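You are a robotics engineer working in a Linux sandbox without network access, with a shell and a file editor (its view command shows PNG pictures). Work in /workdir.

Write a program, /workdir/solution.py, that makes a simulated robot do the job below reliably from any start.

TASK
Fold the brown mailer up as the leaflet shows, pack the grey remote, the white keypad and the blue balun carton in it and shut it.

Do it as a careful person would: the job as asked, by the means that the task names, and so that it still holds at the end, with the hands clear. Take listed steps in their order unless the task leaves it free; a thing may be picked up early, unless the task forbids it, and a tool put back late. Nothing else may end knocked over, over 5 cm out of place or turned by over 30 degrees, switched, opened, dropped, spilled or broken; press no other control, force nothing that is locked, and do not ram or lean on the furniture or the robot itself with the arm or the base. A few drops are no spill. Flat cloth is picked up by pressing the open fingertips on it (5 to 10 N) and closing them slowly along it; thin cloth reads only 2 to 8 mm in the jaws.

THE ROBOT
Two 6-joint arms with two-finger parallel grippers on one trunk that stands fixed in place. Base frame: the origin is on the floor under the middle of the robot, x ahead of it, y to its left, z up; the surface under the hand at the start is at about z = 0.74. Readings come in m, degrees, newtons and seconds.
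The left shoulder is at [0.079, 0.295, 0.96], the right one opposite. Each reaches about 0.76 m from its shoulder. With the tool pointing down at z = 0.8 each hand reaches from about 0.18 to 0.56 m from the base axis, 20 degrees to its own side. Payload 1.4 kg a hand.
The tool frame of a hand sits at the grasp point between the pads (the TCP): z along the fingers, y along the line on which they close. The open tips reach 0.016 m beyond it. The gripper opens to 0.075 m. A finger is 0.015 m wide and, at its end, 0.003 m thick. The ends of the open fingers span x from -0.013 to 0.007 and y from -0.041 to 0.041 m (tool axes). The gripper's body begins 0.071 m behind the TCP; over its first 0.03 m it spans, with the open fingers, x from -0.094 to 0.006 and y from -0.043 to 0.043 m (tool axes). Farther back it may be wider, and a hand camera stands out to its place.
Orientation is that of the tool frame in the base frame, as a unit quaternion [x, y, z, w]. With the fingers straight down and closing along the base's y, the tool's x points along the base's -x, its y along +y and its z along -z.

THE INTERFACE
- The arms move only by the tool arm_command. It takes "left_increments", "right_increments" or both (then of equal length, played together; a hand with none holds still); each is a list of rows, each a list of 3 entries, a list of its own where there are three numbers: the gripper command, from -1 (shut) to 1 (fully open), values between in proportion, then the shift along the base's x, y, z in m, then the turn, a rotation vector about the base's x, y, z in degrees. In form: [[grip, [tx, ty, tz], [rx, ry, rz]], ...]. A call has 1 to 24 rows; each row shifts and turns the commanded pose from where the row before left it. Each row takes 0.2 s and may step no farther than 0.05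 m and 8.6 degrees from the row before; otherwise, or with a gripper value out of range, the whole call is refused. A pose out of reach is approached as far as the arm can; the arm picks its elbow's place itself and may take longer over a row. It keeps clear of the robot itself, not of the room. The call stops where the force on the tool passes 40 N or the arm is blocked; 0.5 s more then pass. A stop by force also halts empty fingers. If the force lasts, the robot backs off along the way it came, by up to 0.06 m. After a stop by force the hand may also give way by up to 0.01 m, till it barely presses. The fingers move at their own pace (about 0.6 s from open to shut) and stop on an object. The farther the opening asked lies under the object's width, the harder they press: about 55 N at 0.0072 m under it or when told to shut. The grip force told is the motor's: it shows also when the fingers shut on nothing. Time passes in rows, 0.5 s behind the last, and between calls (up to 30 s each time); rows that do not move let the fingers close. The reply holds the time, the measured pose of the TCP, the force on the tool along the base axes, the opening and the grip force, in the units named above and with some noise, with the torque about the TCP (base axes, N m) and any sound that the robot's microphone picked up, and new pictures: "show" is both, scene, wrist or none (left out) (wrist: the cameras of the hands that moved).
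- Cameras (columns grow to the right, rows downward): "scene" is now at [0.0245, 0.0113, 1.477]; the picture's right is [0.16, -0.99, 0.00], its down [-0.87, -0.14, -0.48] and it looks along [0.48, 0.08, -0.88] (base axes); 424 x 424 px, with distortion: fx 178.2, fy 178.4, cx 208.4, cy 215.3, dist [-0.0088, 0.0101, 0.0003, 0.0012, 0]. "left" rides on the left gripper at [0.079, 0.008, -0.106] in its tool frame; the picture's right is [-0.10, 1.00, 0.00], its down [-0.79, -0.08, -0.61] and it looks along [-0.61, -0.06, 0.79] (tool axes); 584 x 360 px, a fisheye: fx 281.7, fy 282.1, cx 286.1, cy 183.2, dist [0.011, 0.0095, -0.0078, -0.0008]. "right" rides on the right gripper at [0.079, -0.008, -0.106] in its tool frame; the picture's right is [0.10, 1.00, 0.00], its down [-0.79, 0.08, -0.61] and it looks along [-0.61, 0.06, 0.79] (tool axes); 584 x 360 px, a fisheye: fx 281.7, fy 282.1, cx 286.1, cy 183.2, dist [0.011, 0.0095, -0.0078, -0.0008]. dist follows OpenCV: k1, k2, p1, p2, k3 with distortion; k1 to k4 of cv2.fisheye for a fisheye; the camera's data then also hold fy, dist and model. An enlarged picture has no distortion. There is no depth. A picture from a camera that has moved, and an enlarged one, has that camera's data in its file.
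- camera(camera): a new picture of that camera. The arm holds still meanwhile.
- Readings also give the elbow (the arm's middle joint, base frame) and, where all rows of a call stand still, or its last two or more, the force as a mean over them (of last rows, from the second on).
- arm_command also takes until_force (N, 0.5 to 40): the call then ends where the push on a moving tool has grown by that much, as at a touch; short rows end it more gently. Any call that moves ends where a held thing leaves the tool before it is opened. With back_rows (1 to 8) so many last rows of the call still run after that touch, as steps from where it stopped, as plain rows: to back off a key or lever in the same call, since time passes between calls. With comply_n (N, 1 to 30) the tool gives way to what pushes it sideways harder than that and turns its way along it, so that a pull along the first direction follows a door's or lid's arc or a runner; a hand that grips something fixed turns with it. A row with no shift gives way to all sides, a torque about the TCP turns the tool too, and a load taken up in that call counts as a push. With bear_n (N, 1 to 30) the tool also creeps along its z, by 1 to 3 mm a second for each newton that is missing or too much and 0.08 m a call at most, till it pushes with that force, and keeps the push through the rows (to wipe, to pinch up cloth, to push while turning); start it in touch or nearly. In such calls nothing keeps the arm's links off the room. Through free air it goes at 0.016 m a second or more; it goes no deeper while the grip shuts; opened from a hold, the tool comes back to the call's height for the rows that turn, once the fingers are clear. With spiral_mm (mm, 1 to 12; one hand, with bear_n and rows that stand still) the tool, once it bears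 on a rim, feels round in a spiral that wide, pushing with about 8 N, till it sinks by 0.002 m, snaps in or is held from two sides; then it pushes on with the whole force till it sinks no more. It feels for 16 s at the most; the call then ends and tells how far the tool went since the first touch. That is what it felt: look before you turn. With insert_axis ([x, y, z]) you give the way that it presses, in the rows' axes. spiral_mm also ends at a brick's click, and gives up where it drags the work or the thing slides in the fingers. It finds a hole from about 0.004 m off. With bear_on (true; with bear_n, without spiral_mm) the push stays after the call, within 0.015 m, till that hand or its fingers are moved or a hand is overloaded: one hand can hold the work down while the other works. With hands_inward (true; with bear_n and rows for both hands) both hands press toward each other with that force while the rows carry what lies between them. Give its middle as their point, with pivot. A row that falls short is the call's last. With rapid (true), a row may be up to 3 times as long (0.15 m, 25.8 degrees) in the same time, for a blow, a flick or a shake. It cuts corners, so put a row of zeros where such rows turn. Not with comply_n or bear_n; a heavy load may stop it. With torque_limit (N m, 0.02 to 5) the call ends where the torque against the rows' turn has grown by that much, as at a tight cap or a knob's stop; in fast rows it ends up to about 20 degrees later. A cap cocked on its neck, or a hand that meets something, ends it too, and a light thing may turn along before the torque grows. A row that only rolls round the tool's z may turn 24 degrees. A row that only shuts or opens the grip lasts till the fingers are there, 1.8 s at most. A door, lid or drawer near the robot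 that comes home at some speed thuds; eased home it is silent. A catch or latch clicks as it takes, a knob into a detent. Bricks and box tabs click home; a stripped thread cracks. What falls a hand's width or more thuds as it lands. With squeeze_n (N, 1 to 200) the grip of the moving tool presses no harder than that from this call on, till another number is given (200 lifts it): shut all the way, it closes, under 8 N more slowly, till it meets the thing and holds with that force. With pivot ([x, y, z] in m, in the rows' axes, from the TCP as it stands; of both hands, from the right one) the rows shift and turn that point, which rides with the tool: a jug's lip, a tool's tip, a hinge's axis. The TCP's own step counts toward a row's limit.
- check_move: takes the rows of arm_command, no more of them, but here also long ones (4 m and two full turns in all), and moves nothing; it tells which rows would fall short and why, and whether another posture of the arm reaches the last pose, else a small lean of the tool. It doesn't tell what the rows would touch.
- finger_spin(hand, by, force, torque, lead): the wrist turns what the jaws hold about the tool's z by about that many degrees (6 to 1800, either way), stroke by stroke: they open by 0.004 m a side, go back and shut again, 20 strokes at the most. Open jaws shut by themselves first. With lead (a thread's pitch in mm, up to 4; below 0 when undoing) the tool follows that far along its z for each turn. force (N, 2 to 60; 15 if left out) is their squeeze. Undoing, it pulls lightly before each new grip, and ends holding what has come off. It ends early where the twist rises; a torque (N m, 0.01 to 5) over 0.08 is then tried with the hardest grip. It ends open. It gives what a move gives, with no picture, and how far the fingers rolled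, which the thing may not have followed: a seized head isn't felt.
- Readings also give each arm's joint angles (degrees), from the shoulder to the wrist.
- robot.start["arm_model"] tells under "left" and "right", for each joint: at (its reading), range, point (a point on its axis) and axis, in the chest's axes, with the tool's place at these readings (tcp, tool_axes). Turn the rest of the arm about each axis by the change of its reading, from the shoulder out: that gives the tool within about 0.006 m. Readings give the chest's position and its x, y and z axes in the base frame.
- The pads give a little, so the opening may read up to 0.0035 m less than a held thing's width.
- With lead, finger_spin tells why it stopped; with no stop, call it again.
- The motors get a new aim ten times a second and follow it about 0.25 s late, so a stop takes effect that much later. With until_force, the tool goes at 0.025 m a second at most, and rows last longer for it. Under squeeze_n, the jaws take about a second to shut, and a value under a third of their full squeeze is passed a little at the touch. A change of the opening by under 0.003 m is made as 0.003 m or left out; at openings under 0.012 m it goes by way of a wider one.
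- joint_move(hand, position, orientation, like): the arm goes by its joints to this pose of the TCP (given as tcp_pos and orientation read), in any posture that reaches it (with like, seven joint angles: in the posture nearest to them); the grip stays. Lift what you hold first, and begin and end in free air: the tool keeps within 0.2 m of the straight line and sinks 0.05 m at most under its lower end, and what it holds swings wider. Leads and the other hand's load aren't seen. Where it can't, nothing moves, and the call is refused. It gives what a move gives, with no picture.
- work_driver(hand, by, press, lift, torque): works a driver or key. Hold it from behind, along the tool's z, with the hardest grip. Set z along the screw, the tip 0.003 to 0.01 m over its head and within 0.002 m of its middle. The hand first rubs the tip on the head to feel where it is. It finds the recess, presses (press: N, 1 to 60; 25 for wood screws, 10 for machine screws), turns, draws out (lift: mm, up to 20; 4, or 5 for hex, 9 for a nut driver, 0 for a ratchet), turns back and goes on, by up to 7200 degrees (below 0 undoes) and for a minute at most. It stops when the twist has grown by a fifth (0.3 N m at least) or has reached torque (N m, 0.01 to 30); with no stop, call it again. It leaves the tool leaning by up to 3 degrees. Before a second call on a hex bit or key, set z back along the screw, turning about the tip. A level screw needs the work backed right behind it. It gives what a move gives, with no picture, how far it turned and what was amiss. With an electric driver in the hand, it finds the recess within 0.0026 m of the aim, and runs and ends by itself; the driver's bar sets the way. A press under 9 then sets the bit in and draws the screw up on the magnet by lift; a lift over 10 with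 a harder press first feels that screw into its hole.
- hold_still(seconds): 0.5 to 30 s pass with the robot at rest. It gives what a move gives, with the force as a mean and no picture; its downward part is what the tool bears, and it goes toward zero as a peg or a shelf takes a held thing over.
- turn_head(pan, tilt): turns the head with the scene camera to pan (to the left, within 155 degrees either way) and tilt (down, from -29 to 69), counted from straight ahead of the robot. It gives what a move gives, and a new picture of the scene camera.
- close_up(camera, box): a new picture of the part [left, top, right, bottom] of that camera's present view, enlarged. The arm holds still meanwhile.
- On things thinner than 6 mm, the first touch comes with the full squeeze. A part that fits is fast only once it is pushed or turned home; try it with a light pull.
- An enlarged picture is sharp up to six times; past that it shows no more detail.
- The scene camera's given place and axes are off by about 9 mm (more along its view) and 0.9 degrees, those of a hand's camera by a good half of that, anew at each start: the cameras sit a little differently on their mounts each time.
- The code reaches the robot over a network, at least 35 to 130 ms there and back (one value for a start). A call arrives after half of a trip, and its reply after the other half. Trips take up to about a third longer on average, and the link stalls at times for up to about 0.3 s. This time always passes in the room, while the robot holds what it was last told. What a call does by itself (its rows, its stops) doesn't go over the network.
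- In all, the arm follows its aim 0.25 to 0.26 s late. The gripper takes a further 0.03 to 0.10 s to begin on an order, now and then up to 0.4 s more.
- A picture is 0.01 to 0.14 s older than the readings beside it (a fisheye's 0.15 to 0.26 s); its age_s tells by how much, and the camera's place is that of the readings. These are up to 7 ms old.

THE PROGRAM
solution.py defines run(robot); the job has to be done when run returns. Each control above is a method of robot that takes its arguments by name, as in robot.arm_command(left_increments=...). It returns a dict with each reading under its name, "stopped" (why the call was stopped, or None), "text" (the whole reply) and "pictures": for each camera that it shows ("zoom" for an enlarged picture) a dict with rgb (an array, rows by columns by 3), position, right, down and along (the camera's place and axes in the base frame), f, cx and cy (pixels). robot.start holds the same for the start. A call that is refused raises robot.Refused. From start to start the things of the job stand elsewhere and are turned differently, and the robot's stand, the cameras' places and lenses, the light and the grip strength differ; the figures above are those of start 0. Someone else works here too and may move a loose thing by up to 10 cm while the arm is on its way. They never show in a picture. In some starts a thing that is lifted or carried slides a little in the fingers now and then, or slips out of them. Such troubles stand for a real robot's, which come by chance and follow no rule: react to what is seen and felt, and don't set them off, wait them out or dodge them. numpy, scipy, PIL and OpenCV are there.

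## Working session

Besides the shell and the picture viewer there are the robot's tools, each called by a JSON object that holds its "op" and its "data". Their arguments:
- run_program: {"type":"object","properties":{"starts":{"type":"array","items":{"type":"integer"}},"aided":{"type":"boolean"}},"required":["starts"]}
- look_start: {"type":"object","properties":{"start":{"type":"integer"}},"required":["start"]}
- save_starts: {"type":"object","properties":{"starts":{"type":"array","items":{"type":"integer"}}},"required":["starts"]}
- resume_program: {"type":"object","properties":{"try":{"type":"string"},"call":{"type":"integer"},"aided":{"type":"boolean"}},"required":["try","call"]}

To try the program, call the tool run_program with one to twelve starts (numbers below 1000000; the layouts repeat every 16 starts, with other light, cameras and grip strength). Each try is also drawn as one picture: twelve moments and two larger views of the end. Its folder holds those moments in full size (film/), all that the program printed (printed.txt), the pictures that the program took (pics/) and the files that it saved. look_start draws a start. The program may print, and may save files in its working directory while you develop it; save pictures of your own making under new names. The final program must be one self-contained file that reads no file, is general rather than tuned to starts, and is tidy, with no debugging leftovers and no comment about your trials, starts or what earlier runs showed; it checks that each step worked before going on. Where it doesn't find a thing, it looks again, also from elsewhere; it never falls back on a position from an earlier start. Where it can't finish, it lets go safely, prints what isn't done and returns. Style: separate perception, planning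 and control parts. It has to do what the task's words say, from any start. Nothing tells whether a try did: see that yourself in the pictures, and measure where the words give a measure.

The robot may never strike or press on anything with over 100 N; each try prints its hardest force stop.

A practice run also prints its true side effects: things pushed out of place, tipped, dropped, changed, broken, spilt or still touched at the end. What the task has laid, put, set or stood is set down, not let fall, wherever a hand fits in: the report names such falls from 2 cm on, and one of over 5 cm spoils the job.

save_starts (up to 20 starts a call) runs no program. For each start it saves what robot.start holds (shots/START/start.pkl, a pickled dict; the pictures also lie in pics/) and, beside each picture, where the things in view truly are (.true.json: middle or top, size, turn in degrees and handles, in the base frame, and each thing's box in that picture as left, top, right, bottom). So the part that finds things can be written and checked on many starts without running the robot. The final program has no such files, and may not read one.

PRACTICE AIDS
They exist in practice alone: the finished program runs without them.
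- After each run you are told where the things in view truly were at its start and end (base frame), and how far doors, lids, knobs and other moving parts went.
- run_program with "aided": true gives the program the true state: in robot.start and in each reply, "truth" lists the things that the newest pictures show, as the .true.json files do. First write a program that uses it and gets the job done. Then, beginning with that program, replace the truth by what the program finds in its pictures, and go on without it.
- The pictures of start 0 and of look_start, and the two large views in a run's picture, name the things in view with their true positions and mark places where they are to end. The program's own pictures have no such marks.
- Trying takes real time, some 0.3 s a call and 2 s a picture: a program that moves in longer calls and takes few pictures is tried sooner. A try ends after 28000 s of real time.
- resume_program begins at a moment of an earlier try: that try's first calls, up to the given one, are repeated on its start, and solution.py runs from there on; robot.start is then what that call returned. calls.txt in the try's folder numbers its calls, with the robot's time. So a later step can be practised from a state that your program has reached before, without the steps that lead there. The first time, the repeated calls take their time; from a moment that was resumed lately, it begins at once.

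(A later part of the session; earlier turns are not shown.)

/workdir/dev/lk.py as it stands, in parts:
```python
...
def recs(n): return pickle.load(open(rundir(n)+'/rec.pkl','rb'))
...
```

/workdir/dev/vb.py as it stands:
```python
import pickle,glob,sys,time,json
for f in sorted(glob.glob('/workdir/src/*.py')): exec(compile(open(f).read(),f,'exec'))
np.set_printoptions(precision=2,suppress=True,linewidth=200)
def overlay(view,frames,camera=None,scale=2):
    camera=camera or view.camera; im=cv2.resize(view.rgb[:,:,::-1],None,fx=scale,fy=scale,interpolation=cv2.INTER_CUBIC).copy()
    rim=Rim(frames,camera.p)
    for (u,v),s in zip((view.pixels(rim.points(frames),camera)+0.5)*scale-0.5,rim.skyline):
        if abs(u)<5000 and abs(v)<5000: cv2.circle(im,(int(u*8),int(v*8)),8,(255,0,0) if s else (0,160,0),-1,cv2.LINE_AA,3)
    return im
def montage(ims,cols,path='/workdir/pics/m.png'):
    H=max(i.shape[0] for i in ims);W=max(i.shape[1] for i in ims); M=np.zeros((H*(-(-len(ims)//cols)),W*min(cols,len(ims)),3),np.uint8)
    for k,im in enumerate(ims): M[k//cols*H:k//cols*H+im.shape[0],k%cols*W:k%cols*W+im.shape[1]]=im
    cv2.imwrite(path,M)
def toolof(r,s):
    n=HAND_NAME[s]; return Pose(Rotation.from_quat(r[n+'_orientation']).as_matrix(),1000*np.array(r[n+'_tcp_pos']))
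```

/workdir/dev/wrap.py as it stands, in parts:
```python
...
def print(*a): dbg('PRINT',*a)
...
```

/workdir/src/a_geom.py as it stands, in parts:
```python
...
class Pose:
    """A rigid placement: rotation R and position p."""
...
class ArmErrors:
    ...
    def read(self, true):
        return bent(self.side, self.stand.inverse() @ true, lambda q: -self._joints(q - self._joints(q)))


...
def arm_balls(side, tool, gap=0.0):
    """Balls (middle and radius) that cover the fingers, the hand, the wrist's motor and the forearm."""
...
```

{"op": "run_program", "data": {"starts": [85,87,90,91,92,94], "aided": true}}

```text
start 85: the program ran to its end; ended at 1231 s after 713 calls; force stops 0; side effects: none; picture: runs/102_start85/film.png
truly, at the start (base frame, m): brown mailer middle [0.373, -0.006, 0.741], turned -83.0 degrees; grey remote middle [0.339, 0.347, 0.748], turned -123.0 degrees; brown mailer inside top [0.377, -0.005, 0.743], turned -83.0 degrees; white keypad middle [0.512, -0.228, 0.748], turned -46.0 degrees; blue balun carton middle [0.475, -0.409, 0.748], turned -29.0 degrees; brown mailer left outer wall middle [0.357, 0.125, 0.741], turned to -0.0 degrees (shut 90.0, open 0.0); brown mailer left front ear middle [0.27, 0.103, 0.741], turned to -0.0 degrees (shut 90.0, open 0.0); brown mailer left wall top middle [0.352, 0.162, 0.741], turned to 0.0 degrees (shut 90.0, open 0.0); brown mailer front wall middle [0.284, -0.017, 0.741], turned to 0.0 degrees (shut 90.0, open 0.0); brown mailer left inner wall middle [0.348, 0.198, 0.741], turned to 0.0 degrees (shut 90.0, open 0.0); brown mailer left back ear middle [0.446, 0.124, 0.741], turned to 0.0 degrees (shut 90.0, open 0.0); brown mailer back wall middle [0.462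, 0.005, 0.741], turned to -0.0 degrees (shut 90.0, open 0.0); brown mailer right front ear middle [0.3, -0.136, 0.741], turned to -0.0 degrees (shut 90.0, open 0.0); brown mailer right outer wall middle [0.389, -0.137, 0.741], turned to -0.0 degrees (shut 90.0, open 0.0); brown mailer right wall top middle [0.393, -0.173, 0.741], turned to 0.0 degrees (shut 90.0, open 0.0); brown mailer right inner wall middle [0.398, -0.209, 0.741], turned to 0.0 degrees (shut 90.0, open 0.0)
truly, at the end (base frame, m): brown mailer middle [0.406, -0.008, 0.741], turned -103.0 degrees; grey remote middle [0.42, -0.005, 0.751], turned 169.0 degrees; brown mailer right wall top middle [0.384, -0.101, 0.808], turned to 91.5 degrees (shut 90.0, open 0.0); brown mailer right outer wall middle [0.383, -0.104, 0.775], turned to 89.6 degrees (shut 90.0, open 0.0); brown mailer right front ear middle [0.353, -0.094, 0.774], turned to 89.5 degrees (shut 90.0, open 0.0); brown mailer right inner wall middle [0.385, -0.097, 0.775], turned to 87.9 degrees (shut 90.0, open 0.0); brown mailer right lid wing middle [0.387, -0.094, 0.781], turned to 89.1 degrees (shut 90.0, open 0.0); brown mailer right back ear middle [0.414, -0.108, 0.773], turned to 89.5 degrees (shut 90.0, open 0.0); brown mailer left front ear middle [0.397, 0.092, 0.774], turned to 89.5 degrees (shut 90.0, open 0.0); brown mailer left wall top middle [0.428, 0.084, 0.808], turned to 90.9 degrees (shut 90.0, open 0.0); brown mailer left outer wall middle [0.428, 0.088, 0.775], turned to 89.6 degrees (shut 90.0, open 0.0); brown mailer left inner wall middle [0.427, 0.081, 0.775], turned to 88.5 degrees (shut 90.0, open 0.0); brown mailer left lid wing middle [0.427, 0.076, 0.781], turned to 89.3 degrees (shut 90.0, open 0.0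); brown mailer lid middle [0.406, -0.008, 0.806], turned to 91.3 degrees (shut 90.0, open 0.0); emitter middle [0.388, -0.63, 0.763], turned -90.0 degrees; ribbed block middle [0.388, -0.63, 0.748], turned -90.0 degrees
truly, parts that move: brown mailer left outer wall turns from 90 (shut) to 0 (open) degrees: -0 at the start, -0.2 to 90.4 on the way, 89.6 at the end; brown mailer left front ear turns from 90 (shut) to 0 (open) degrees: -0 at the start, -2.1 to 154 on the way, 89.5 at the end; brown mailer left wall top turns from 90 (shut) to 0 (open) degrees: 0 at the start, -1.3 to 98.2 on the way, 90.9 at the end; brown mailer front wall turns from 90 (shut) to 0 (open) degrees: 0 at the start, 0 to 135.8 on the way, 89.3 at the end; brown mailer left inner wall turns from 90 (shut) to 0 (open) degrees: 0 at the start, -0.2 to 104.6 on the way, 88.5 at the end; brown mailer left back ear turns from 90 (shut) to 0 (open) degrees: 0 at the start, -17.7 to 146.1 on the way, 89.5 at the end; brown mailer back wall turns from 90 (shut) to 0 (open) degrees: -0 at the start, -0 to 92.4 on the way, 91.1 at the end; brown mailer right front ear turns from 90 (shut) to 0 (open) degrees: -0 at the start, -2.1 to 152 on the way, 89.5 at the end
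DONE

start 87: the program ran to its end; ended at 999 s after 568 calls; force stops 1, the hardest at 40 N; side effects: none; picture: runs/102_start87/film.png
truly, at the start (base frame, m): brown mailer middle [0.397, -0.035, 0.741], turned -78.0 degrees; grey remote middle [0.336, 0.267, 0.748], turned 94.0 degrees; brown mailer inside top [0.401, -0.035, 0.743], turned -78.0 degrees; white keypad middle [0.355, -0.294, 0.748], turned -115.0 degrees; blue balun carton middle [0.345, -0.478, 0.748], turned -129.0 degrees; brown mailer left front ear middle [0.285, 0.063, 0.741], turned to -0.0 degrees (shut 90.0, open 0.0); brown mailer front wall middle [0.309, -0.054, 0.741], turned to 0.0 degrees (shut 90.0, open 0.0); brown mailer left outer wall middle [0.369, 0.094, 0.741], turned to -0.0 degrees (shut 90.0, open 0.0); brown mailer right inner wall middle [0.44, -0.236, 0.741], turned to 0.0 degrees (shut 90.0, open 0.0); brown mailer left wall top middle [0.361, 0.13, 0.741], turned to 0.0 degrees (shut 90.0, open 0.0); brown mailer right front ear middle [0.335, -0.172, 0.741], turned to -0.0 degrees (shut 90.0, open 0.0); brown mailer right wall top middle [0.432, -0.201, 0.741], turned to 0.0 degrees (shut 90.0, open 0.0); brown mailer left inner wall middle [0.354, 0.165, 0.741], turned to 0.0 degrees (shut 90.0, open 0.0); brown mailer right outer wall middle [0.425, -0.164, 0.741], turned to -0.0 degrees (shut 90.0, open 0.0); brown mailer left back ear middle [0.458, 0.101, 0.741], turned to 0.0 degrees (shut 90.0, open 0.0); brown mailer back wall middle [0.485, -0.016, 0.741], turned to -0.0 degrees (shut 90.0, open 0.0)
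truly, at the end (base frame, m): brown mailer middle [0.412, 0.009, 0.741], turned -87.0 degrees; grey remote middle [0.421, 0.008, 0.751], turned 4.0 degrees; brown mailer inside top [0.416, 0.009, 0.743], turned -87.0 degrees; white keypad middle [0.422, 0.004, 0.767], turned 4.0 degrees; blue balun carton middle [0.422, 0.003, 0.783], turned 3.0 degrees; brown mailer left lid wing middle [0.41, 0.094, 0.838], turned to 94.1 degrees (shut 90.0, open 0.0); brown mailer left wall top middle [0.406, 0.104, 0.808], turned to 91.0 degrees (shut 90.0, open 0.0); brown mailer right lid wing middle [0.419, -0.076, 0.838], turned to 94.4 degrees (shut 90.0, open 0.0); brown mailer right wall top middle [0.417, -0.086, 0.808], turned to 91.0 degrees (shut 90.0, open 0.0); brown mailer left front ear middle [0.375, 0.102, 0.774], turned to 89.5 degrees (shut 90.0, open 0.0); brown mailer right front ear middle [0.385, -0.088, 0.774], turned to 89.5 degrees (shut 90.0, open 0.0); brown mailer left outer wall middle [0.406, 0.107, 0.775], turned to 89.6 degrees (shut 90.0, open 0.0); brown mailer left inner wall middle [0.406, 0.1, 0.775], turned to 88.4 degrees (shut 90.0, open 0.0); brown mailer right outer wall middle [0.417, -0.09, 0.775], turned to 89.6 degrees (shut 90.0, open 0.0); brown mailer right inner wall middle [0.417, -0.083, 0.775], turned to 88.3 degrees (shut 90.0, open 0.0); brown mailer tuck flap middle [0.374, 0.006, 0.885], turned to 75.5 degrees (shut 90.0, open 0.0)
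truly, parts that move: brown mailer left front ear turns from 90 (shut) to 0 (open) degrees: -0 at the start, -0.1 to 152.4 on the way, 89.5 at the end; brown mailer front wall turns from 90 (shut) to 0 (open) degrees: 0 at the start, 0 to 131.5 on the way, 89.5 at the end; brown mailer left outer wall turns from 90 (shut) to 0 (open) degrees: -0 at the start, -0 to 90.4 on the way, 89.6 at the end; brown mailer right inner wall turns from 90 (shut) to 0 (open) degrees: 0 at the start, -0.1 to 107.3 on the way, 88.3 at the end; brown mailer left wall top turns from 90 (shut) to 0 (open) degrees: 0 at the start, -0.8 to 98.9 on the way, 91 at the end; brown mailer right front ear turns from 90 (shut) to 0 (open) degrees: -0 at the start, -0.1 to 152.6 on the way, 89.5 at the end; brown mailer right wall top turns from 90 (shut) to 0 (open) degrees: 0 at the start, -2.7 to 99.5 on the way, 91 at the end; brown mailer left inner wall turns from 90 (shut) to 0 (open) degrees: 0 at the start, -0.2 to 110.5 on the way, 88.4 at the end
DONE

start 90: the program ran to its end; ended at 998 s after 573 calls; force stops 0; side effects: none; picture: runs/102_start90/film.png
truly, at the start (base frame, m): brown mailer middle [0.315, -0.104, 0.741], turned -94.0 degrees; grey remote middle [0.359, 0.242, 0.748], turned 15.0 degrees; brown mailer inside top [0.319, -0.104, 0.743], turned -94.0 degrees; white keypad middle [0.281, -0.383, 0.748], turned 90.0 degrees; blue balun carton middle [0.497, -0.367, 0.748], turned -113.0 degrees; brown mailer left front ear middle [0.233, 0.021, 0.741], turned to -0.0 degrees (shut 90.0, open 0.0); brown mailer right inner wall middle [0.302, -0.309, 0.741], turned to 0.0 degrees (shut 90.0, open 0.0); brown mailer right wall top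 middle [0.304, -0.272, 0.741], turned to 0.0 degrees (shut 90.0, open 0.0); brown mailer left outer wall middle [0.323, 0.028, 0.741], turned to -0.0 degrees (shut 90.0, open 0.0); brown mailer right outer wall middle [0.307, -0.236, 0.741], turned to -0.0 degrees (shut 90.0, open 0.0); brown mailer right back ear middle [0.396, -0.229, 0.741], turned to 0.0 degrees (shut 90.0, open 0.0); brown mailer left wall top middle [0.325, 0.065, 0.741], turned to 0.0 degrees (shut 90.0, open 0.0); brown mailer front wall middle [0.225, -0.098, 0.741], turned to 0.0 degrees (shut 90.0, open 0.0); brown mailer left inner wall middle [0.327, 0.101, 0.741], turned to 0.0 degrees (shut 90.0, open 0.0); brown mailer left back ear middle [0.41, 0.011, 0.741], turned to 0.0 degrees (shut 90.0, open 0.0); brown mailer right front ear middle [0.219, -0.218, 0.741], turned to -0.0 degrees (shut 90.0, open 0.0)
truly, at the end (base frame, m): brown mailer middle [0.412, -0.004, 0.741], turned -89.0 degrees; grey remote middle [0.443, -0.452, 0.748], turned -110.0 degrees; brown mailer inside top [0.416, -0.004, 0.743], turned -89.0 degrees; white keypad middle [0.303, -0.405, 0.748], turned 92.0 degrees; blue balun carton middle [0.497, -0.367, 0.748], turned -113.0 degrees; brown mailer right inner wall middle [0.417, -0.209, 0.742], turned to 0.2 degrees (shut 90.0, open 0.0); brown mailer left wall top middle [0.408, 0.135, 0.797], turned to 49.0 degrees (shut 90.0, open 0.0); brown mailer right wall top middle [0.416, -0.173, 0.742], turned to 0.1 degrees (shut 90.0, open 0.0); brown mailer right front ear middle [0.371, -0.101, 0.78], turned to 88.0 degrees (shut 90.0, open 0.0); brown mailer left inner wall middle [0.409, 0.103, 0.81], turned to 63.5 degrees (shut 90.0, open 0.0);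 brown mailer right outer wall middle [0.415, -0.136, 0.742], turned to 0.1 degrees (shut 90.0, open 0.0); brown mailer right lid wing middle [0.497, -0.114, 0.861], turned to 0.1 degrees (shut 90.0, open 0.0); brown mailer left outer wall middle [0.409, 0.115, 0.768], turned to 51.3 degrees (shut 90.0, open 0.0); brown mailer left front ear middle [0.367, 0.09, 0.78], turned to 89.4 degrees (shut 90.0, open 0.0); brown mailer left lid wing middle [0.489, 0.11, 0.861], turned to 5.2 degrees (shut 90.0, open 0.0); brown mailer right back ear middle [0.453, -0.099, 0.778], turned to 87.8 degrees (shut 90.0, open 0.0)
truly, parts that move: brown mailer left front ear turns from 90 (shut) to 0 (open) degrees: -0 at the start, -0.3 to 154.2 on the way, 89.4 at the end; brown mailer right inner wall turns from 90 (shut) to 0 (open) degrees: 0 at the start, 0 to 0.9 on the way, 0.2 at the end; brown mailer right wall top turns from 90 (shut) to 0 (open) degrees: 0 at the start, -0.8 to 0.1 on the way, 0.1 at the end; brown mailer left outer wall turns from 90 (shut) to 0 (open) degrees: -0 at the start, -0 to 90.4 on the way, 51.3 at the end; brown mailer right outer wall turns from 90 (shut) to 0 (open) degrees: -0 at the start, -0.1 to 6 on the way, 0.1 at the end; brown mailer right back ear turns from 90 (shut) to 0 (open) degrees: 0 at the start, -16.2 to 148.7 on the way, 87.8 at the end; brown mailer left wall top turns from 90 (shut) to 0 (open) degrees: 0 at the start, -2.4 to 93.1 on the way, 49 at the end; brown mailer front wall turns from 90 (shut) to 0 (open) degrees: 0 at the start, 0 to 133.5 on the way, 72.1 at the end
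UNFINISHED the left wall locked

start 91: the program ran to its end; ended at 1375 s after 753 calls; force stops 1, the hardest at 40 N; side effects: none; picture: runs/102_start91/film.png
truly, at the start (base frame, m): brown mailer middle [0.484, -0.174, 0.741], turned 16.0 degrees; grey remote middle [0.518, 0.251, 0.748], turned -117.0 degrees; brown mailer inside top [0.483, -0.171, 0.743], turned 16.0 degrees; white keypad middle [0.528, -0.367, 0.748], turned 67.0 degrees; blue balun carton middle [0.518, -0.538, 0.748], turned 6.0 degrees; brown mailer left lid wing middle [0.328, -0.033, 0.741], turned to 0.0 degrees (shut 90.0, open 0.0); brown mailer left back ear middle [0.345, -0.122, 0.741], turned to 0.0 degrees (shut 90.0, open 0.0); brown mailer lid middle [0.436, -0.003, 0.741], turned to -0.0 degrees (shut 90.0, open 0.0); brown mailer tuck flap middle [0.412, 0.079, 0.741], turned to -0.0 degrees (shut 90.0, open 0.0); brown mailer back wall middle [0.46, -0.088, 0.741], turned to -0.0 degrees (shut 90.0, open 0.0); brown mailer left wall top middle [0.322, -0.221, 0.741], turned to -0.0 degrees (shut 90.0, open 0.0); brown mailer left outer wall middle [0.358, -0.211, 0.741], turned to -0.0 degrees (shut 90.0, open 0.0); brown mailer left inner wall middle [0.287, -0.231, 0.741], turned to -0.0 degrees (shut 90.0, open 0.0); brown mailer right lid wing middle [0.543, 0.028, 0.741], turned to 0.0 degrees (shut 90.0, open 0.0); brown mailer left front ear middle [0.393, -0.293, 0.741], turned to -0.0 degrees (shut 90.0, open 0.0); brown mailer right back ear middle [0.576, -0.056, 0.741], turned to 0.0 degrees (shut 90.0, open 0.0)
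truly, at the end (base frame, m): brown mailer middle [0.41, -0.007, 0.741], turned -96.0 degrees; grey remote middle [0.424, -0.004, 0.751], turned -5.0 degrees; brown mailer inside top [0.414, -0.008, 0.743], turned -96.0 degrees; white keypad middle [0.42, -0.009, 0.767], turned 172.0 degrees; blue balun carton middle [0.421, -0.005, 0.783], turned -8.0 degrees; brown mailer right wall top middle [0.4, -0.102, 0.808], turned to 90.4 degrees (shut 90.0, open 0.0); brown mailer right front ear middle [0.369, -0.099, 0.774], turned to 89.5 degrees (shut 90.0, open 0.0); brown mailer right outer wall middle [0.4, -0.105, 0.775], turned to 89.6 degrees (shut 90.0, open 0.0); brown mailer right inner wall middle [0.4, -0.098, 0.775], turned to 89.0 degrees (shut 90.0, open 0.0); brown mailer left wall top middle [0.419, 0.087, 0.809], turned to 88.5 degrees (shut 90.0, open 0.0); brown mailer right lid wing middle [0.402, -0.093, 0.782], turned to 92.7 degrees (shut 90.0, open 0.0); brown mailer left front ear middle [0.388, 0.09, 0.774], turned to 89.5 degrees (shut 90.0, open 0.0); brown mailer right back ear middle [0.431, -0.105, 0.773], turned to 89.5 degrees (shut 90.0, open 0.0); brown mailer left outer wall middle [0.42, 0.091, 0.775], turned to 89.6 degrees (shut 90.0, open 0.0); brown mailer left inner wall middle [0.419, 0.084, 0.776], turned to 90.8 degrees (shut 90.0, open 0.0); brown mailer left lid wing middle [0.419, 0.075, 0.782], turned to 98.7 degrees (shut 90.0, open 0.0)
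truly, parts that move: brown mailer left lid wing turns from 90 (shut) to 0 (open) degrees: 0 at the start, -0.1 to 170.1 on the way, 98.7 at the end; brown mailer left back ear turns from 90 (shut) to 0 (open) degrees: 0 at the start, -17.9 to 140 on the way, 89.5 at the end; brown mailer lid turns from 90 (shut) to 0 (open) degrees: -0 at the start, -15 to 91.4 on the way, 90.7 at the end; brown mailer tuck flap turns from 90 (shut) to 0 (open) degrees: -0 at the start, -0 to 135.7 on the way, 88.9 at the end; brown mailer back wall turns from 90 (shut) to 0 (open) degrees: -0 at the start, -0.1 to 92.4 on the way, 91 at the end; brown mailer left wall top turns from 90 (shut) to 0 (open) degrees: -0 at the start, -0.8 to 91.4 on the way, 88.5 at the end; brown mailer left outer wall turns from 90 (shut) to 0 (open) degrees: -0 at the start, -0.4 to 90.4 on the way, 89.6 at the end; brown mailer left inner wall turns from 90 (shut) to 0 (open) degrees: -0 at the start, -0.4 to 107.7 on the way, 90.8 at the end
DONE

start 92: the program ran to its end; ended at 509 s after 302 calls; force stops 0; side effects: none; picture: runs/102_start92/film.png
truly, at the start (base frame, m): brown mailer middle [0.489, -0.12, 0.741], turned 29.0 degrees; grey remote middle [0.414, 0.235, 0.748], turned -96.0 degrees; brown mailer inside top [0.487, -0.116, 0.743], turned 29.0 degrees; white keypad middle [0.508, -0.35, 0.748], turned -72.0 degrees; blue balun carton middle [0.38, -0.364, 0.748], turned 105.0 degrees; brown mailer left lid wing middle [0.304, -0.019, 0.741], turned to 0.0 degrees (shut 90.0, open 0.0); brown mailer left inner wall middle [0.31, -0.22, 0.741], turned to 0.0 degrees (shut 90.0, open 0.0); brown mailer left wall top middle [0.342, -0.203, 0.741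], turned to -0.0 degrees (shut 90.0, open 0.0); brown mailer tuck flap middle [0.36, 0.109, 0.741], turned to -0.0 degrees (shut 90.0, open 0.0); brown mailer left outer wall middle [0.374, -0.185, 0.741], turned to -0.0 degrees (shut 90.0, open 0.0); brown mailer lid middle [0.401, 0.036, 0.741], turned to -0.0 degrees (shut 90.0, open 0.0); brown mailer left back ear middle [0.341, -0.101, 0.741], turned to 0.0 degrees (shut 90.0, open 0.0); brown mailer left front ear middle [0.428, -0.256, 0.741], turned to -0.0 degrees (shut 90.0, open 0.0); brown mailer back wall middle [0.445, -0.041, 0.741], turned to -0.0 degrees (shut 90.0, open 0.0); brown mailer front wall middle [0.533, -0.198, 0.741], turned to 0.0 degrees (shut 90.0, open 0.0); brown mailer right lid wing middle [0.499, 0.09, 0.741], turned to 0.0 degrees (shut 90.0, open 0.0)
truly, at the end (base frame, m): brown mailer middle [0.438, 0.027, 0.742], turned -56.0 degrees; grey remote middle [0.399, -0.458, 0.748], turned -70.0 degrees; brown mailer inside top [0.441, 0.029, 0.743], turned -56.0 degrees; white keypad middle [0.508, -0.35, 0.748], turned -72.0 degrees; blue balun carton middle [0.38, -0.364, 0.748], turned 105.0 degrees; brown mailer left inner wall middle [0.324, 0.198, 0.742], turned to -0.0 degrees (shut 90.0, open 0.0); brown mailer left wall top middle [0.344, 0.168, 0.742], turned to -0.0 degrees (shut 90.0, open 0.0); brown mailer left lid wing middle [0.492, 0.197, 0.831], turned to 6.4 degrees (shut 90.0, open 0.0); brown mailer left back ear middle [0.437, 0.171, 0.764], turned to 0.1 degrees (shut 90.0, open 0.0); brown mailer left outer wall middle [0.365, 0.137, 0.742], turned to 0.0 degrees (shut 90.0, open 0.0); brown mailer left front ear middle [0.317, 0.091, 0.772], turned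 to -0.1 degrees (shut 90.0, open 0.0); brown mailer right front ear middle [0.45, -0.109, 0.772], turned to -0.0 degrees (shut 90.0, open 0.0); brown mailer front wall middle [0.383, -0.009, 0.774], turned to 74.7 degrees (shut 90.0, open 0.0); brown mailer right inner wall middle [0.551, -0.144, 0.742], turned to 0.6 degrees (shut 90.0, open 0.0); brown mailer right wall top middle [0.531, -0.114, 0.742], turned to -0.6 degrees (shut 90.0, open 0.0); brown mailer lid middle [0.556, 0.105, 0.829], turned to 0.7 degrees (shut 90.0, open 0.0)
truly, parts that move: brown mailer left lid wing turns from 90 (shut) to 0 (open) degrees: 0 at the start, 0 to 9.3 on the way, 6.4 at the end; brown mailer left inner wall turns from 90 (shut) to 0 (open) degrees: 0 at the start, 0 to 0 on the way, -0 at the end; brown mailer left wall top turns from 90 (shut) to 0 (open) degrees: -0 at the start, -0 to -0 on the way, -0 at the end; brown mailer tuck flap turns from 90 (shut) to 0 (open) degrees: -0 at the start, -0 to 0.4 on the way, 0.3 at the end; brown mailer left outer wall turns from 90 (shut) to 0 (open) degrees: -0 at the start, -0.6 to 3.1 on the way, 0 at the end; brown mailer lid turns from 90 (shut) to 0 (open) degrees: -0 at the start, -0.1 to 2.3 on the way, 0.7 at the end; brown mailer left back ear turns from 90 (shut) to 0 (open) degrees: 0 at the start, -0.1 to 0.1 on the way, 0.1 at the end; brown mailer left front ear turns from 90 (shut) to 0 (open) degrees: -0 at the start, -0.1 to -0 on the way, -0.1 at the end
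UNFINISHED the back folded

start 94: the program ran to its end; ended at 1348 s after 764 calls; force stops 0; side effects: none; picture: runs/102_start94/film.png
truly, at the start (base frame, m): brown mailer middle [0.529, -0.12, 0.741], turned 36.0 degrees; grey remote middle [0.474, 0.283, 0.748], turned 41.0 degrees; brown mailer inside top [0.527, -0.116, 0.743], turned 36.0 degrees; white keypad middle [0.39, -0.372, 0.748], turned 155.0 degrees; blue balun carton middle [0.635, -0.467, 0.748], turned 179.0 degrees; brown mailer left inner wall middle [0.364, -0.242, 0.741], turned to 0.0 degrees (shut 90.0, open 0.0); brown mailer left lid wing middle [0.333, -0.043, 0.741], turned to 0.0 degrees (shut 90.0, open 0.0); brown mailer left wall top middle [0.393, -0.22, 0.741], turned to 0.0 degrees (shut 90.0, open 0.0); brown mailer tuck flap middle [0.373, 0.092, 0.741], turned to -0.0 degrees (shut 90.0, open 0.0); brown mailer left outer wall middle [0.423, -0.198, 0.741], turned to -0.0 degrees (shut 90.0, open 0.0); brown mailer left back ear middle [0.38, -0.12, 0.741], turned to 0.0 degrees (shut 90.0, open 0.0); brown mailer lid middle [0.423, 0.024, 0.741], turned to -0.0 degrees (shut 90.0, open 0.0); brown mailer left front ear middle [0.485, -0.262, 0.741], turned to -0.0 degrees (shut 90.0, open 0.0); brown mailer back wall middle [0.476, -0.047, 0.741], turned to -0.0 degrees (shut 90.0, open 0.0); brown mailer right lid wing middle [0.513, 0.09, 0.741], turned to 0.0 degrees (shut 90.0, open 0.0); brown mailer front wall middle [0.583, -0.192, 0.741], turned to 0.0 degrees (shut 90.0, open 0.0)
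truly, at the end (base frame, m): brown mailer middle [0.408, -0.009, 0.741], turned -95.0 degrees; grey remote middle [0.421, -0.003, 0.751], turned 176.0 degrees; brown mailer inside top [0.412, -0.01, 0.743], turned -95.0 degrees; white keypad middle [0.423, -0.007, 0.767], turned 176.0 degrees; blue balun carton middle [0.423, -0.004, 0.783], turned -3.0 degrees; brown mailer right wall top middle [0.399, -0.104, 0.809], turned to 90.4 degrees (shut 90.0, open 0.0); brown mailer right front ear middle [0.368, -0.101, 0.774], turned to 89.5 degrees (shut 90.0, open 0.0); brown mailer right outer wall middle [0.399, -0.107, 0.775], turned to 89.6 degrees (shut 90.0, open 0.0); brown mailer right inner wall middle [0.4, -0.1, 0.775], turned to 89.0 degrees (shut 90.0, open 0.0); brown mailer right lid wing middle [0.402, -0.094, 0.781], turned to 94.7 degrees (shut 90.0, open 0.0); brown mailer left wall top middle [0.416, 0.086, 0.808], turned to 90.6 degrees (shut 90.0, open 0.0); brown mailer left front ear middle [0.385, 0.088, 0.774], turned to 89.5 degrees (shut 90.0, open 0.0); brown mailer left outer wall middle [0.417, 0.089, 0.775], turned to 89.6 degrees (shut 90.0, open 0.0); brown mailer left inner wall middle [0.416, 0.082, 0.775], turned to 88.8 degrees (shut 90.0, open 0.0); brown mailer left lid wing middle [0.417, 0.075, 0.781], turned to 94.8 degrees (shut 90.0, open 0.0); brown mailer left back ear middle [0.447, 0.083, 0.773], turned to 89.5 degrees (shut 90.0, open 0.0)
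truly, parts that move: brown mailer left inner wall turns from 90 (shut) to 0 (open) degrees: 0 at the start, -0.1 to 110.5 on the way, 88.8 at the end; brown mailer left lid wing turns from 90 (shut) to 0 (open) degrees: 0 at the start, 0 to 165.6 on the way, 94.8 at the end; brown mailer left wall top turns from 90 (shut) to 0 (open) degrees: 0 at the start, 0 to 94.9 on the way, 90.6 at the end; brown mailer tuck flap turns from 90 (shut) to 0 (open) degrees: -0 at the start, -0 to 130.9 on the way, 88.3 at the end; brown mailer left outer wall turns from 90 (shut) to 0 (open) degrees: -0 at the start, -0.4 to 90.5 on the way, 89.6 at the end; brown mailer left back ear turns from 90 (shut) to 0 (open) degrees: 0 at the start, -16.9 to 143.4 on the way, 89.5 at the end; brown mailer lid turns from 90 (shut) to 0 (open) degrees: -0 at the start, -16 to 91.3 on the way, 91.3 at the end; brown mailer left front ear turns from 90 (shut) to 0 (open) degrees: -0 at the start, -0.2 to 157.2 on the way, 89.5 at the end
DONE
```

```bash
cd /workdir; python3 dev/s.py 102
```

```text
102_start85 [keypad stow #54: miss1] [blank in middle #93: slide*2] [left back ear folded #239: fold_ear*2] [keypad packed #423: take*6 withdraw*5 !the keypad is not where the hand can take it !the keypad is not where the hand can take it !the keypad is not where the hand can take it !the keypad is not where the hand can take it !the keypad is not where the hand can take it] => DONE #713 t1230 cpu105
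102_start87 [blank in middle #106: slide*2] => DONE #568 t999 cpu89
102_start90 [remote stow #81: take*2 put_down*2] [blank in middle #138: slide*3] [front folded #181: peel*2] [left wall locked #344: straighten_back*4 roll_side*4 roll47 roll46 roll43 roll46] => UNFINISHED the left wall locked
102_start91 [remote stow #54: take*3 put_down*2 !stopped in row 2 (left hand): the held thing left the tool;] [blank in middle #131: slide*6] [keypad packed #493: take*2] [balun carton packed #544: take*3 put_down*2 put_in*2 !something is in the way of the balun carton] [left wing folded #663: fold_wing*2] => DONE #753 t1374 cpu113
102_start92 [remote stow #54: take*2 put_down*2] [blank in middle #108: slide*6] [back folded #248: press*4 fold_back*4 withdraw*4 !stopped in row 9 (left hand): the arm was blocked; the comm !stopped in row 9 (left hand): the arm was blocked; the comm !stopped in row 9 (left hand): the arm was blocked; the comm !stopped in row 9 (left hand): the arm was blocked; the comm !259 stopped in row 9 (left hand): the arm was blocked !271 stopped in row 9 (left hand): the arm was blocked !284 stopped in row 9 (left hand): the arm was blocked !298 stopped in row 9 (left hand): the arm was blocked] => UNFINISHED the back folded
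102_start94 [remote stow #54: take*2 put_down*2] [blank in middle #132: slide*6] [remote packed #467: take*3 put_down*2] [keypad packed #549: miss1] [balun carton packed #572: take*2] [left wing folded #664: fold_wing*2] => DONE #764 t1348 cpu113
```

```bash
cd /workdir; tail -22 runs/102_start87/log.txt | cut -c1-200; echo; sed -n '/back folded #248/,$p' runs/102_start92/log.txt | head -14 | cut -c1-250; echo; sed -n '/left wall locked/,$p' runs/102_start90/log.txt | head -24 | cut -c1-200
```

```text
  inside [2000, 1732, 2188]
-- the tuck folded #485
> pinch_lid -1 #485-491 t851 
  look #492  (389,-5,-89) q1.00 err 0,1,-0.4 lid=9/8
> fold_tuck 1 #492-504 t875 
  look #509  (391,-6,-89) q1.00 err -0,1,-0.2 lid=10/8? tuck=74/76?
-- the left wing folded #509
> pinch_wall 1 #509-516 t899 
  look #517  (392,0,-89) q1.00 err 2,1,-0.4 lid=7/6
> fold_wing -1 #517-526 t917 
  look #528  (394,1,-89) q1.00 err 0,1,-0.4 lid=7/5 wingL=95/95?
-- the right wing folded #528
  look #532  (394,2,-89) q1.00 err -0,1,-0.4 front=88/89? lid=7/6?
> pinch_wall -1 #532-540 t941 
  look #541  (393,2,-89) q0.99 err -0,1,-0.2 lid=7/6
> fold_wing 1 #541-548 t958 
  look #550  (397,0,-88) q1.00 err 0,1,0.2 lid=5/4 wingR=95/94?
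-- the lid folded #553
  look #554  (397,0,-89) q1.00 err 1,1,0.2 lid=5/4?
> break_lid 1 #554-566 t995 
  look #568  (408,2,-88) q0.99 err 2,0,0.0 lid=108/35?
DONE #568 t999 cpu89

-- the back folded #248
> press 1 side flap #248-257 t430 
  look #258  (441,18,-58) q0.90 err -0,0,0.1 back=47/46
  STOP 259 stopped in row 9 (left hand): the arm was blocked; the commanded pose is now the measured 
  NOTE 259 the left forearm leant on something, up to 19 N : 
> fold_back #258-259 SETBACK stopped in row 9 (left hand): the arm was blocked; the commanded pose is now the measured one
PRINT Setback, the back folded: stopped in row 9 (left hand): the arm was blocked; the commanded pose is now the measured one
> withdraw #259-262 t440 
  look #263  (441,18,-58) q0.91 err -0,1,0.1 front=75/75 back=46/46?
> press 1 side flap #263-269 t453 
  look #270  (441,18,-58) q0.90 err -0,1,0.1 back=47/46
  STOP 271 stopped in row 9 (left hand): the arm was blocked; the commanded pose is now the measured 
  NOTE 271 the left forearm leant on something, up to 37 N : 
> fold_back #270-271 SETBACK stopped in row 9 (left hand): the arm was blocked; the commanded pose is now the measured one

-- the left wall locked #344
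> straighten_back -1 #344-353 t642 
  STOP 368 stopped in row 1 (left hand): the held thing left the tool; the commanded pose is now the 
  STOP 387 stopped in row 4 (left hand): the held thing left the tool; the commanded pose is now the 
  STOP 397 stopped in row 5 (left hand): the held thing left the tool; the commanded pose is now the 
> roll_side -1 #353-400 t714 False
  look #402  (408,-13,-91) q0.98 err 2,1,-0.7 back=78/78 outerL=53/52 topL=37/49? innerL=70/63
> straighten_back -1 #402-411 t738 
  STOP 445 stopped in row 4 (left hand): the held thing left the tool; the commanded pose is now the 
> roll_side -1 #411-457 t807 False
  look #459  (408,-10,-90) q0.98 err 2,2,-0.9 back=79/79 outerL=52/52 topL=37/49? innerL=70/63
> straighten_back -1 #459-468 t830 
> roll_side -1 #468-511 t896 False
  look #513  (409,-9,-90) q0.97 err 2,1,-0.7 back=82/82 outerL=52/52 topL=37/70? innerL=70/65
> straighten_back -1 #513-522 t919 
  STOP 547 stopped in row 4 (left hand): the held thing left the tool; the commanded pose is now the 
> roll_side -1 #522-568 t987 False
  look #570  (410,-8,-89) q0.97 err 3,2,-0.2 back=80/81 outerL=52/52 topL=37/49? innerL=70/64
UNFINISHED the left wall locked
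> withdraw #570-573 t998 
```

View /workdir/runs/102_start87/film.png

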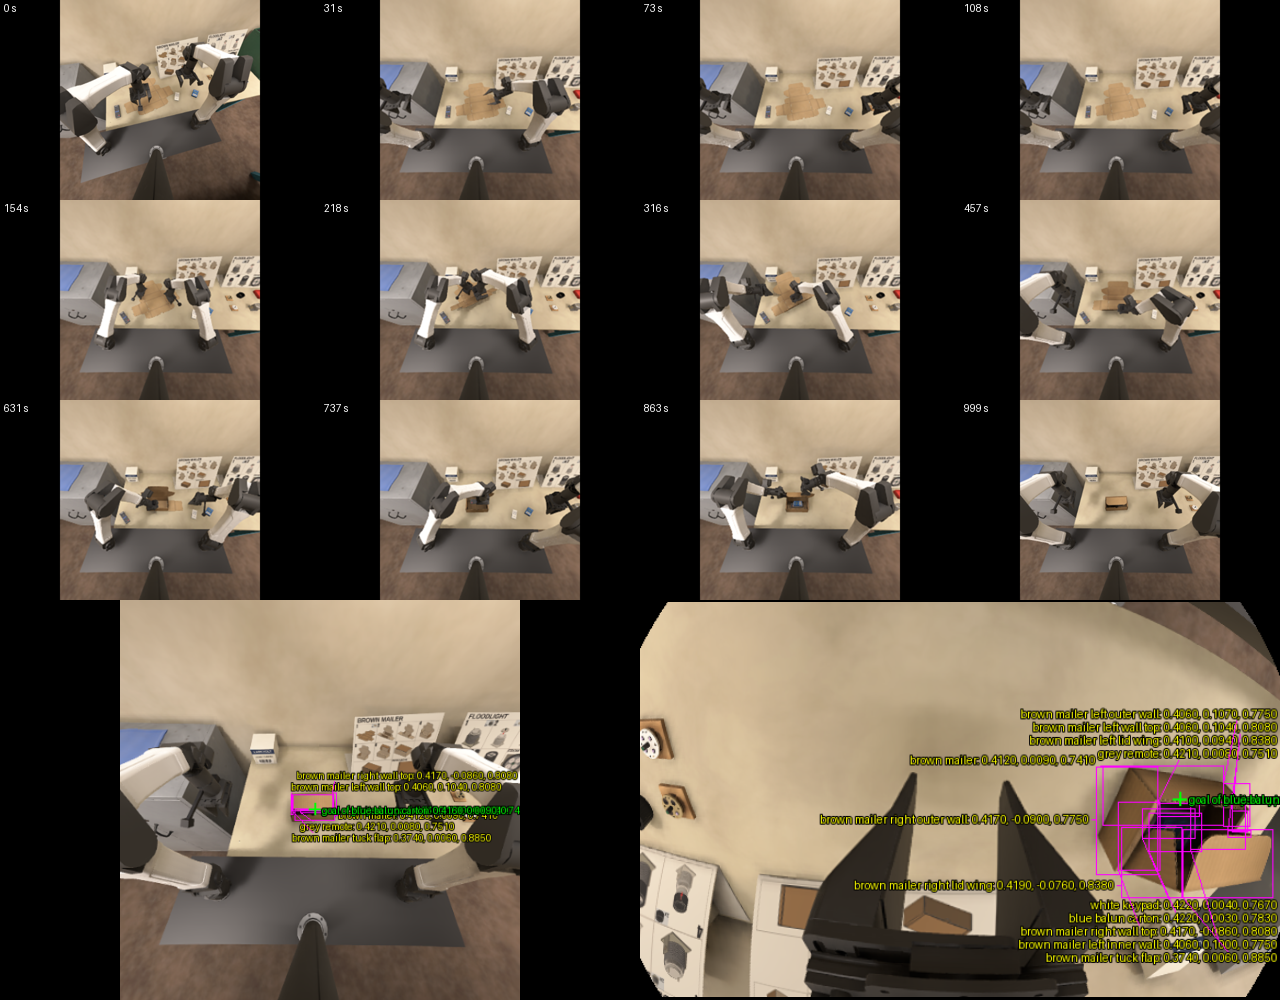

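```bash
cd /workdir; ls runs/102_start92/film; grep -n "^2[56][0-9]\|^27[01]" runs/102_start92/calls.txt | head -30 | cut -c1-150; cat dev/lk.py | head -40; sed -n '/def arm_balls/,/^def between/p' src/a_geom.py
```

```text
00_0s.png
01_18s.png
02_47s.png
03_75s.png
04_97s.png
05_128s.png
06_169s.png
07_212s.png
08_265s.png
09_328s.png
10_434s.png
11_509s.png
250:250 421.0 s arm_command
251:251 422.0 s arm_command
252:252 423.1 s hold_still
253:253 423.9 s arm_command
254:254 426.2 s arm_command
255:255 427.4 s arm_command
256:256 429.3 s arm_command
257:257 430.5 s arm_command
258:258 430.6 s close_up
259:259 433.9 s arm_command
260:260 436.2 s arm_command
261:261 437.4 s arm_command
262:262 439.7 s arm_command
263:263 439.8 s close_up
264:264 445.2 s arm_command
265:265 446.3 s arm_command
266:266 447.4 s hold_still
267:267 449.7 s arm_command
268:268 451.5 s arm_command
269:269 452.6 s arm_command
270:270 452.7 s close_up
271:271 456.0 s arm_command
exec(open('/workdir/dev/vb.py').read())
def short(n): return n if isinstance(n,str) else {'front ear':'fear','back ear':'bear'}.get(n[0],n[0])+'RL'[n[1]<0]
def rundir(n): return sorted(glob.glob('/workdir/runs/%s*'%n))[0]
def looks(n): return pickle.load(open(rundir(n)+'/looks.pkl','rb'))
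def recs(n): return pickle.load(open(rundir(n)+'/rec.pkl','rb'))
def viewof(L):
    rgb=cv2.imdecode(L['png'],1); R,p=L['cam']
    v=View(dict(rgb=rgb,f=L['f'][0],fy=L['f'][1],cx=L['c'][0],cy=L['c'][1]),Pose(R,p))
    v.hidden=np.unpackbits(L['hidden'])[:rgb.shape[0]*rgb.shape[1]].reshape(rgb.shape[:2])>0; v.card_redness[v.hidden]=np.nan
    return v
def state(n,k):
    import base64,zlib
    src=open('/workdir/dev/wrap.py').read(); g=globals(); g['R_']=None; exec(src[src.index('def _load'):src.index('def _save')],g)
    return _load(pickle.loads(zlib.decompress(base64.b64decode(open(rundir(n)+'/state_%d.b64'%k).read()))),{})
if __name__=='__main__' and len(sys.argv)>2 and sys.argv[0].endswith('lk.py'):
    ims=[]
    for a in sys.argv[1:]:
        if '_' in a: run_=a; continue
        L=[L for L in looks(run_) if L['n']==int(a.rstrip('r'))][0]; v=viewof(L); R,p,f,q=L['out']
        ims.append(v.rgb[:,:,::-1].copy() if a[-1]=='r' else overlay(v,panel_frames(Pose(R,p),f),scale=1))
    montage(ims,3)
def arm_balls(side, tool, gap=0.0):
    """Balls (middle and radius) that cover the fingers, the hand, the wrist's motor and the forearm."""
    q = joints_for(side, tool)
    _, elbow, bend, wrist = arm_shape(side, q)[1]
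    finger = FINGER_BALLS + (0, gap / 2, 0, 0)
    hand = np.vstack([finger, finger * (1, -1, 1, 1), PALM_BALLS])
    motor = wrist - 45 * np.cross(vec(-sin(side * q[0]), cos(side * q[0]), 0), unit(wrist - bend))
    arm = [(*motor, 40)] + [(*(bend + t * (elbow - bend)), 42) for t in (0, 0.25, 0.5, 0.75, 1)]
    return np.vstack([np.column_stack([tool(hand[:, :3]), hand[:, 3]]), arm])


def ball_gaps(balls, others):
    """For each of the balls, the room to the nearest of the others."""
    return (np.linalg.norm(balls[:, None, :3] - others[:, :3], axis=2) - others[:, 3]).min(1) - balls[:, 3]


def body_clearance(balls):
    """Room between an arm's balls and the robot's own plate and shoulders."""
    x, y, z, radius = balls[:-3].T
    plate = np.stack([x - 170, z - 868], -1)
    plate = np.linalg.norm(np.maximum(plate, 0), axis=-1) + np.minimum(plate.max(-1), 0)
    shoulders = np.linalg.norm([x - 15, np.abs(y) - 300, np.maximum(z - 950, 0)], axis=0) - 111
    return (np.minimum(plate, shoulders) - radius).min()


def between(side, a, b, stride, swing_stride):
```

View /workdir/runs/102_start92/film.png

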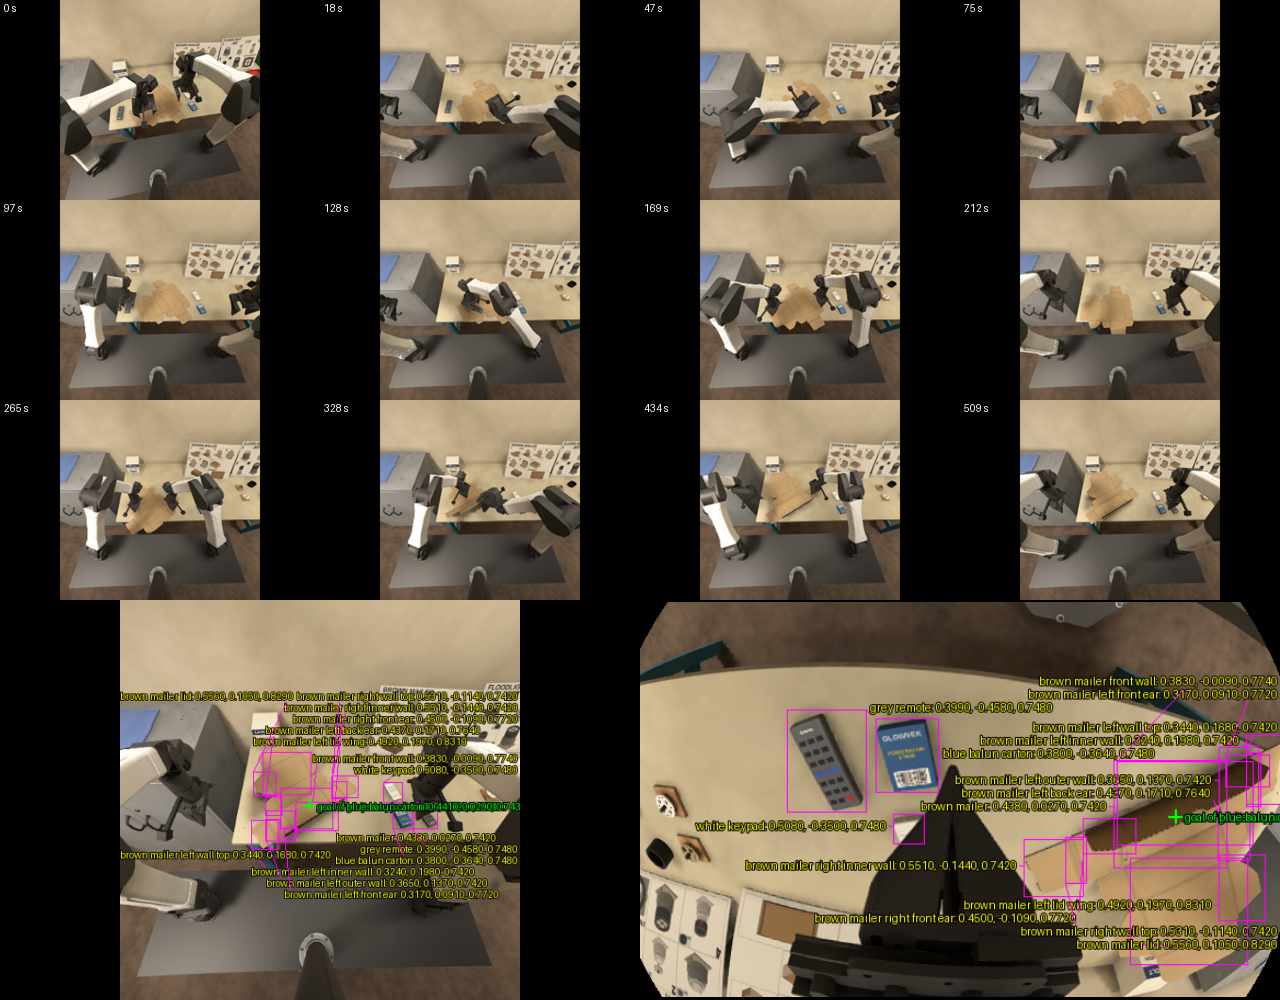

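```bash
cd /workdir; cat > /tmp/t.py <<'EOF'
exec(open('/workdir/dev/lk.py').read().split("if __name__")[0])
rs=recs('102_start92')
for c in rs:
    if c['n'] in (258,259,271,284,298):
        r=c['r']; q=np.array(r['left_joint angles']); 
        T=Pose(Rotation.from_quat(r['left_orientation']).as_matrix(),1000*np.array(r['left_tcp_pos']))
        print(c['n'],T.p.round(),q,np.round(1000*np.array(r['left_elbow'])),r['left_ft_force']); print(arm_balls(-1,T)[-6:].round())
EOF
python3 /tmp/t.py; ls runs/102_start92/pics | head -30; python3 - <<'EOF'
import cv2,glob,numpy as np
ims=[cv2.resize(cv2.imread(f),None,fx=1.6,fy=1.6) for f in ('/workdir/runs/102_start92/film/03_75s.png','/workdir/runs/102_start92/film/10_434s.png')]
cv2.imwrite('/workdir/pics/m.png',np.hstack(ims))
EOF
```

```text
000_left.json
000_left.png
000_right.json
000_right.png
000_scene.json
000_scene.png
001_scene.json
001_scene.png
003_zoom.json
003_zoom.png
004_zoom.json
004_zoom.png
005_zoom.json
005_zoom.png
006_zoom.json
006_zoom.png
008_zoom.json
008_zoom.png
009_zoom.json
009_zoom.png
013_right.json
013_right.png
017_right.json
017_right.png
021_right.json
021_right.png
025_right.json
025_right.png
028_right.json
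028_right.pngTraceback (most recent call last):
  File "/tmp/t.py", line 5, in <module>
    r=c['r']; q=np.array(r['left_joint angles']);
                         ~^^^^^^^^^^^^^^^^^^^^^
KeyError: 'left_joint angles'
```

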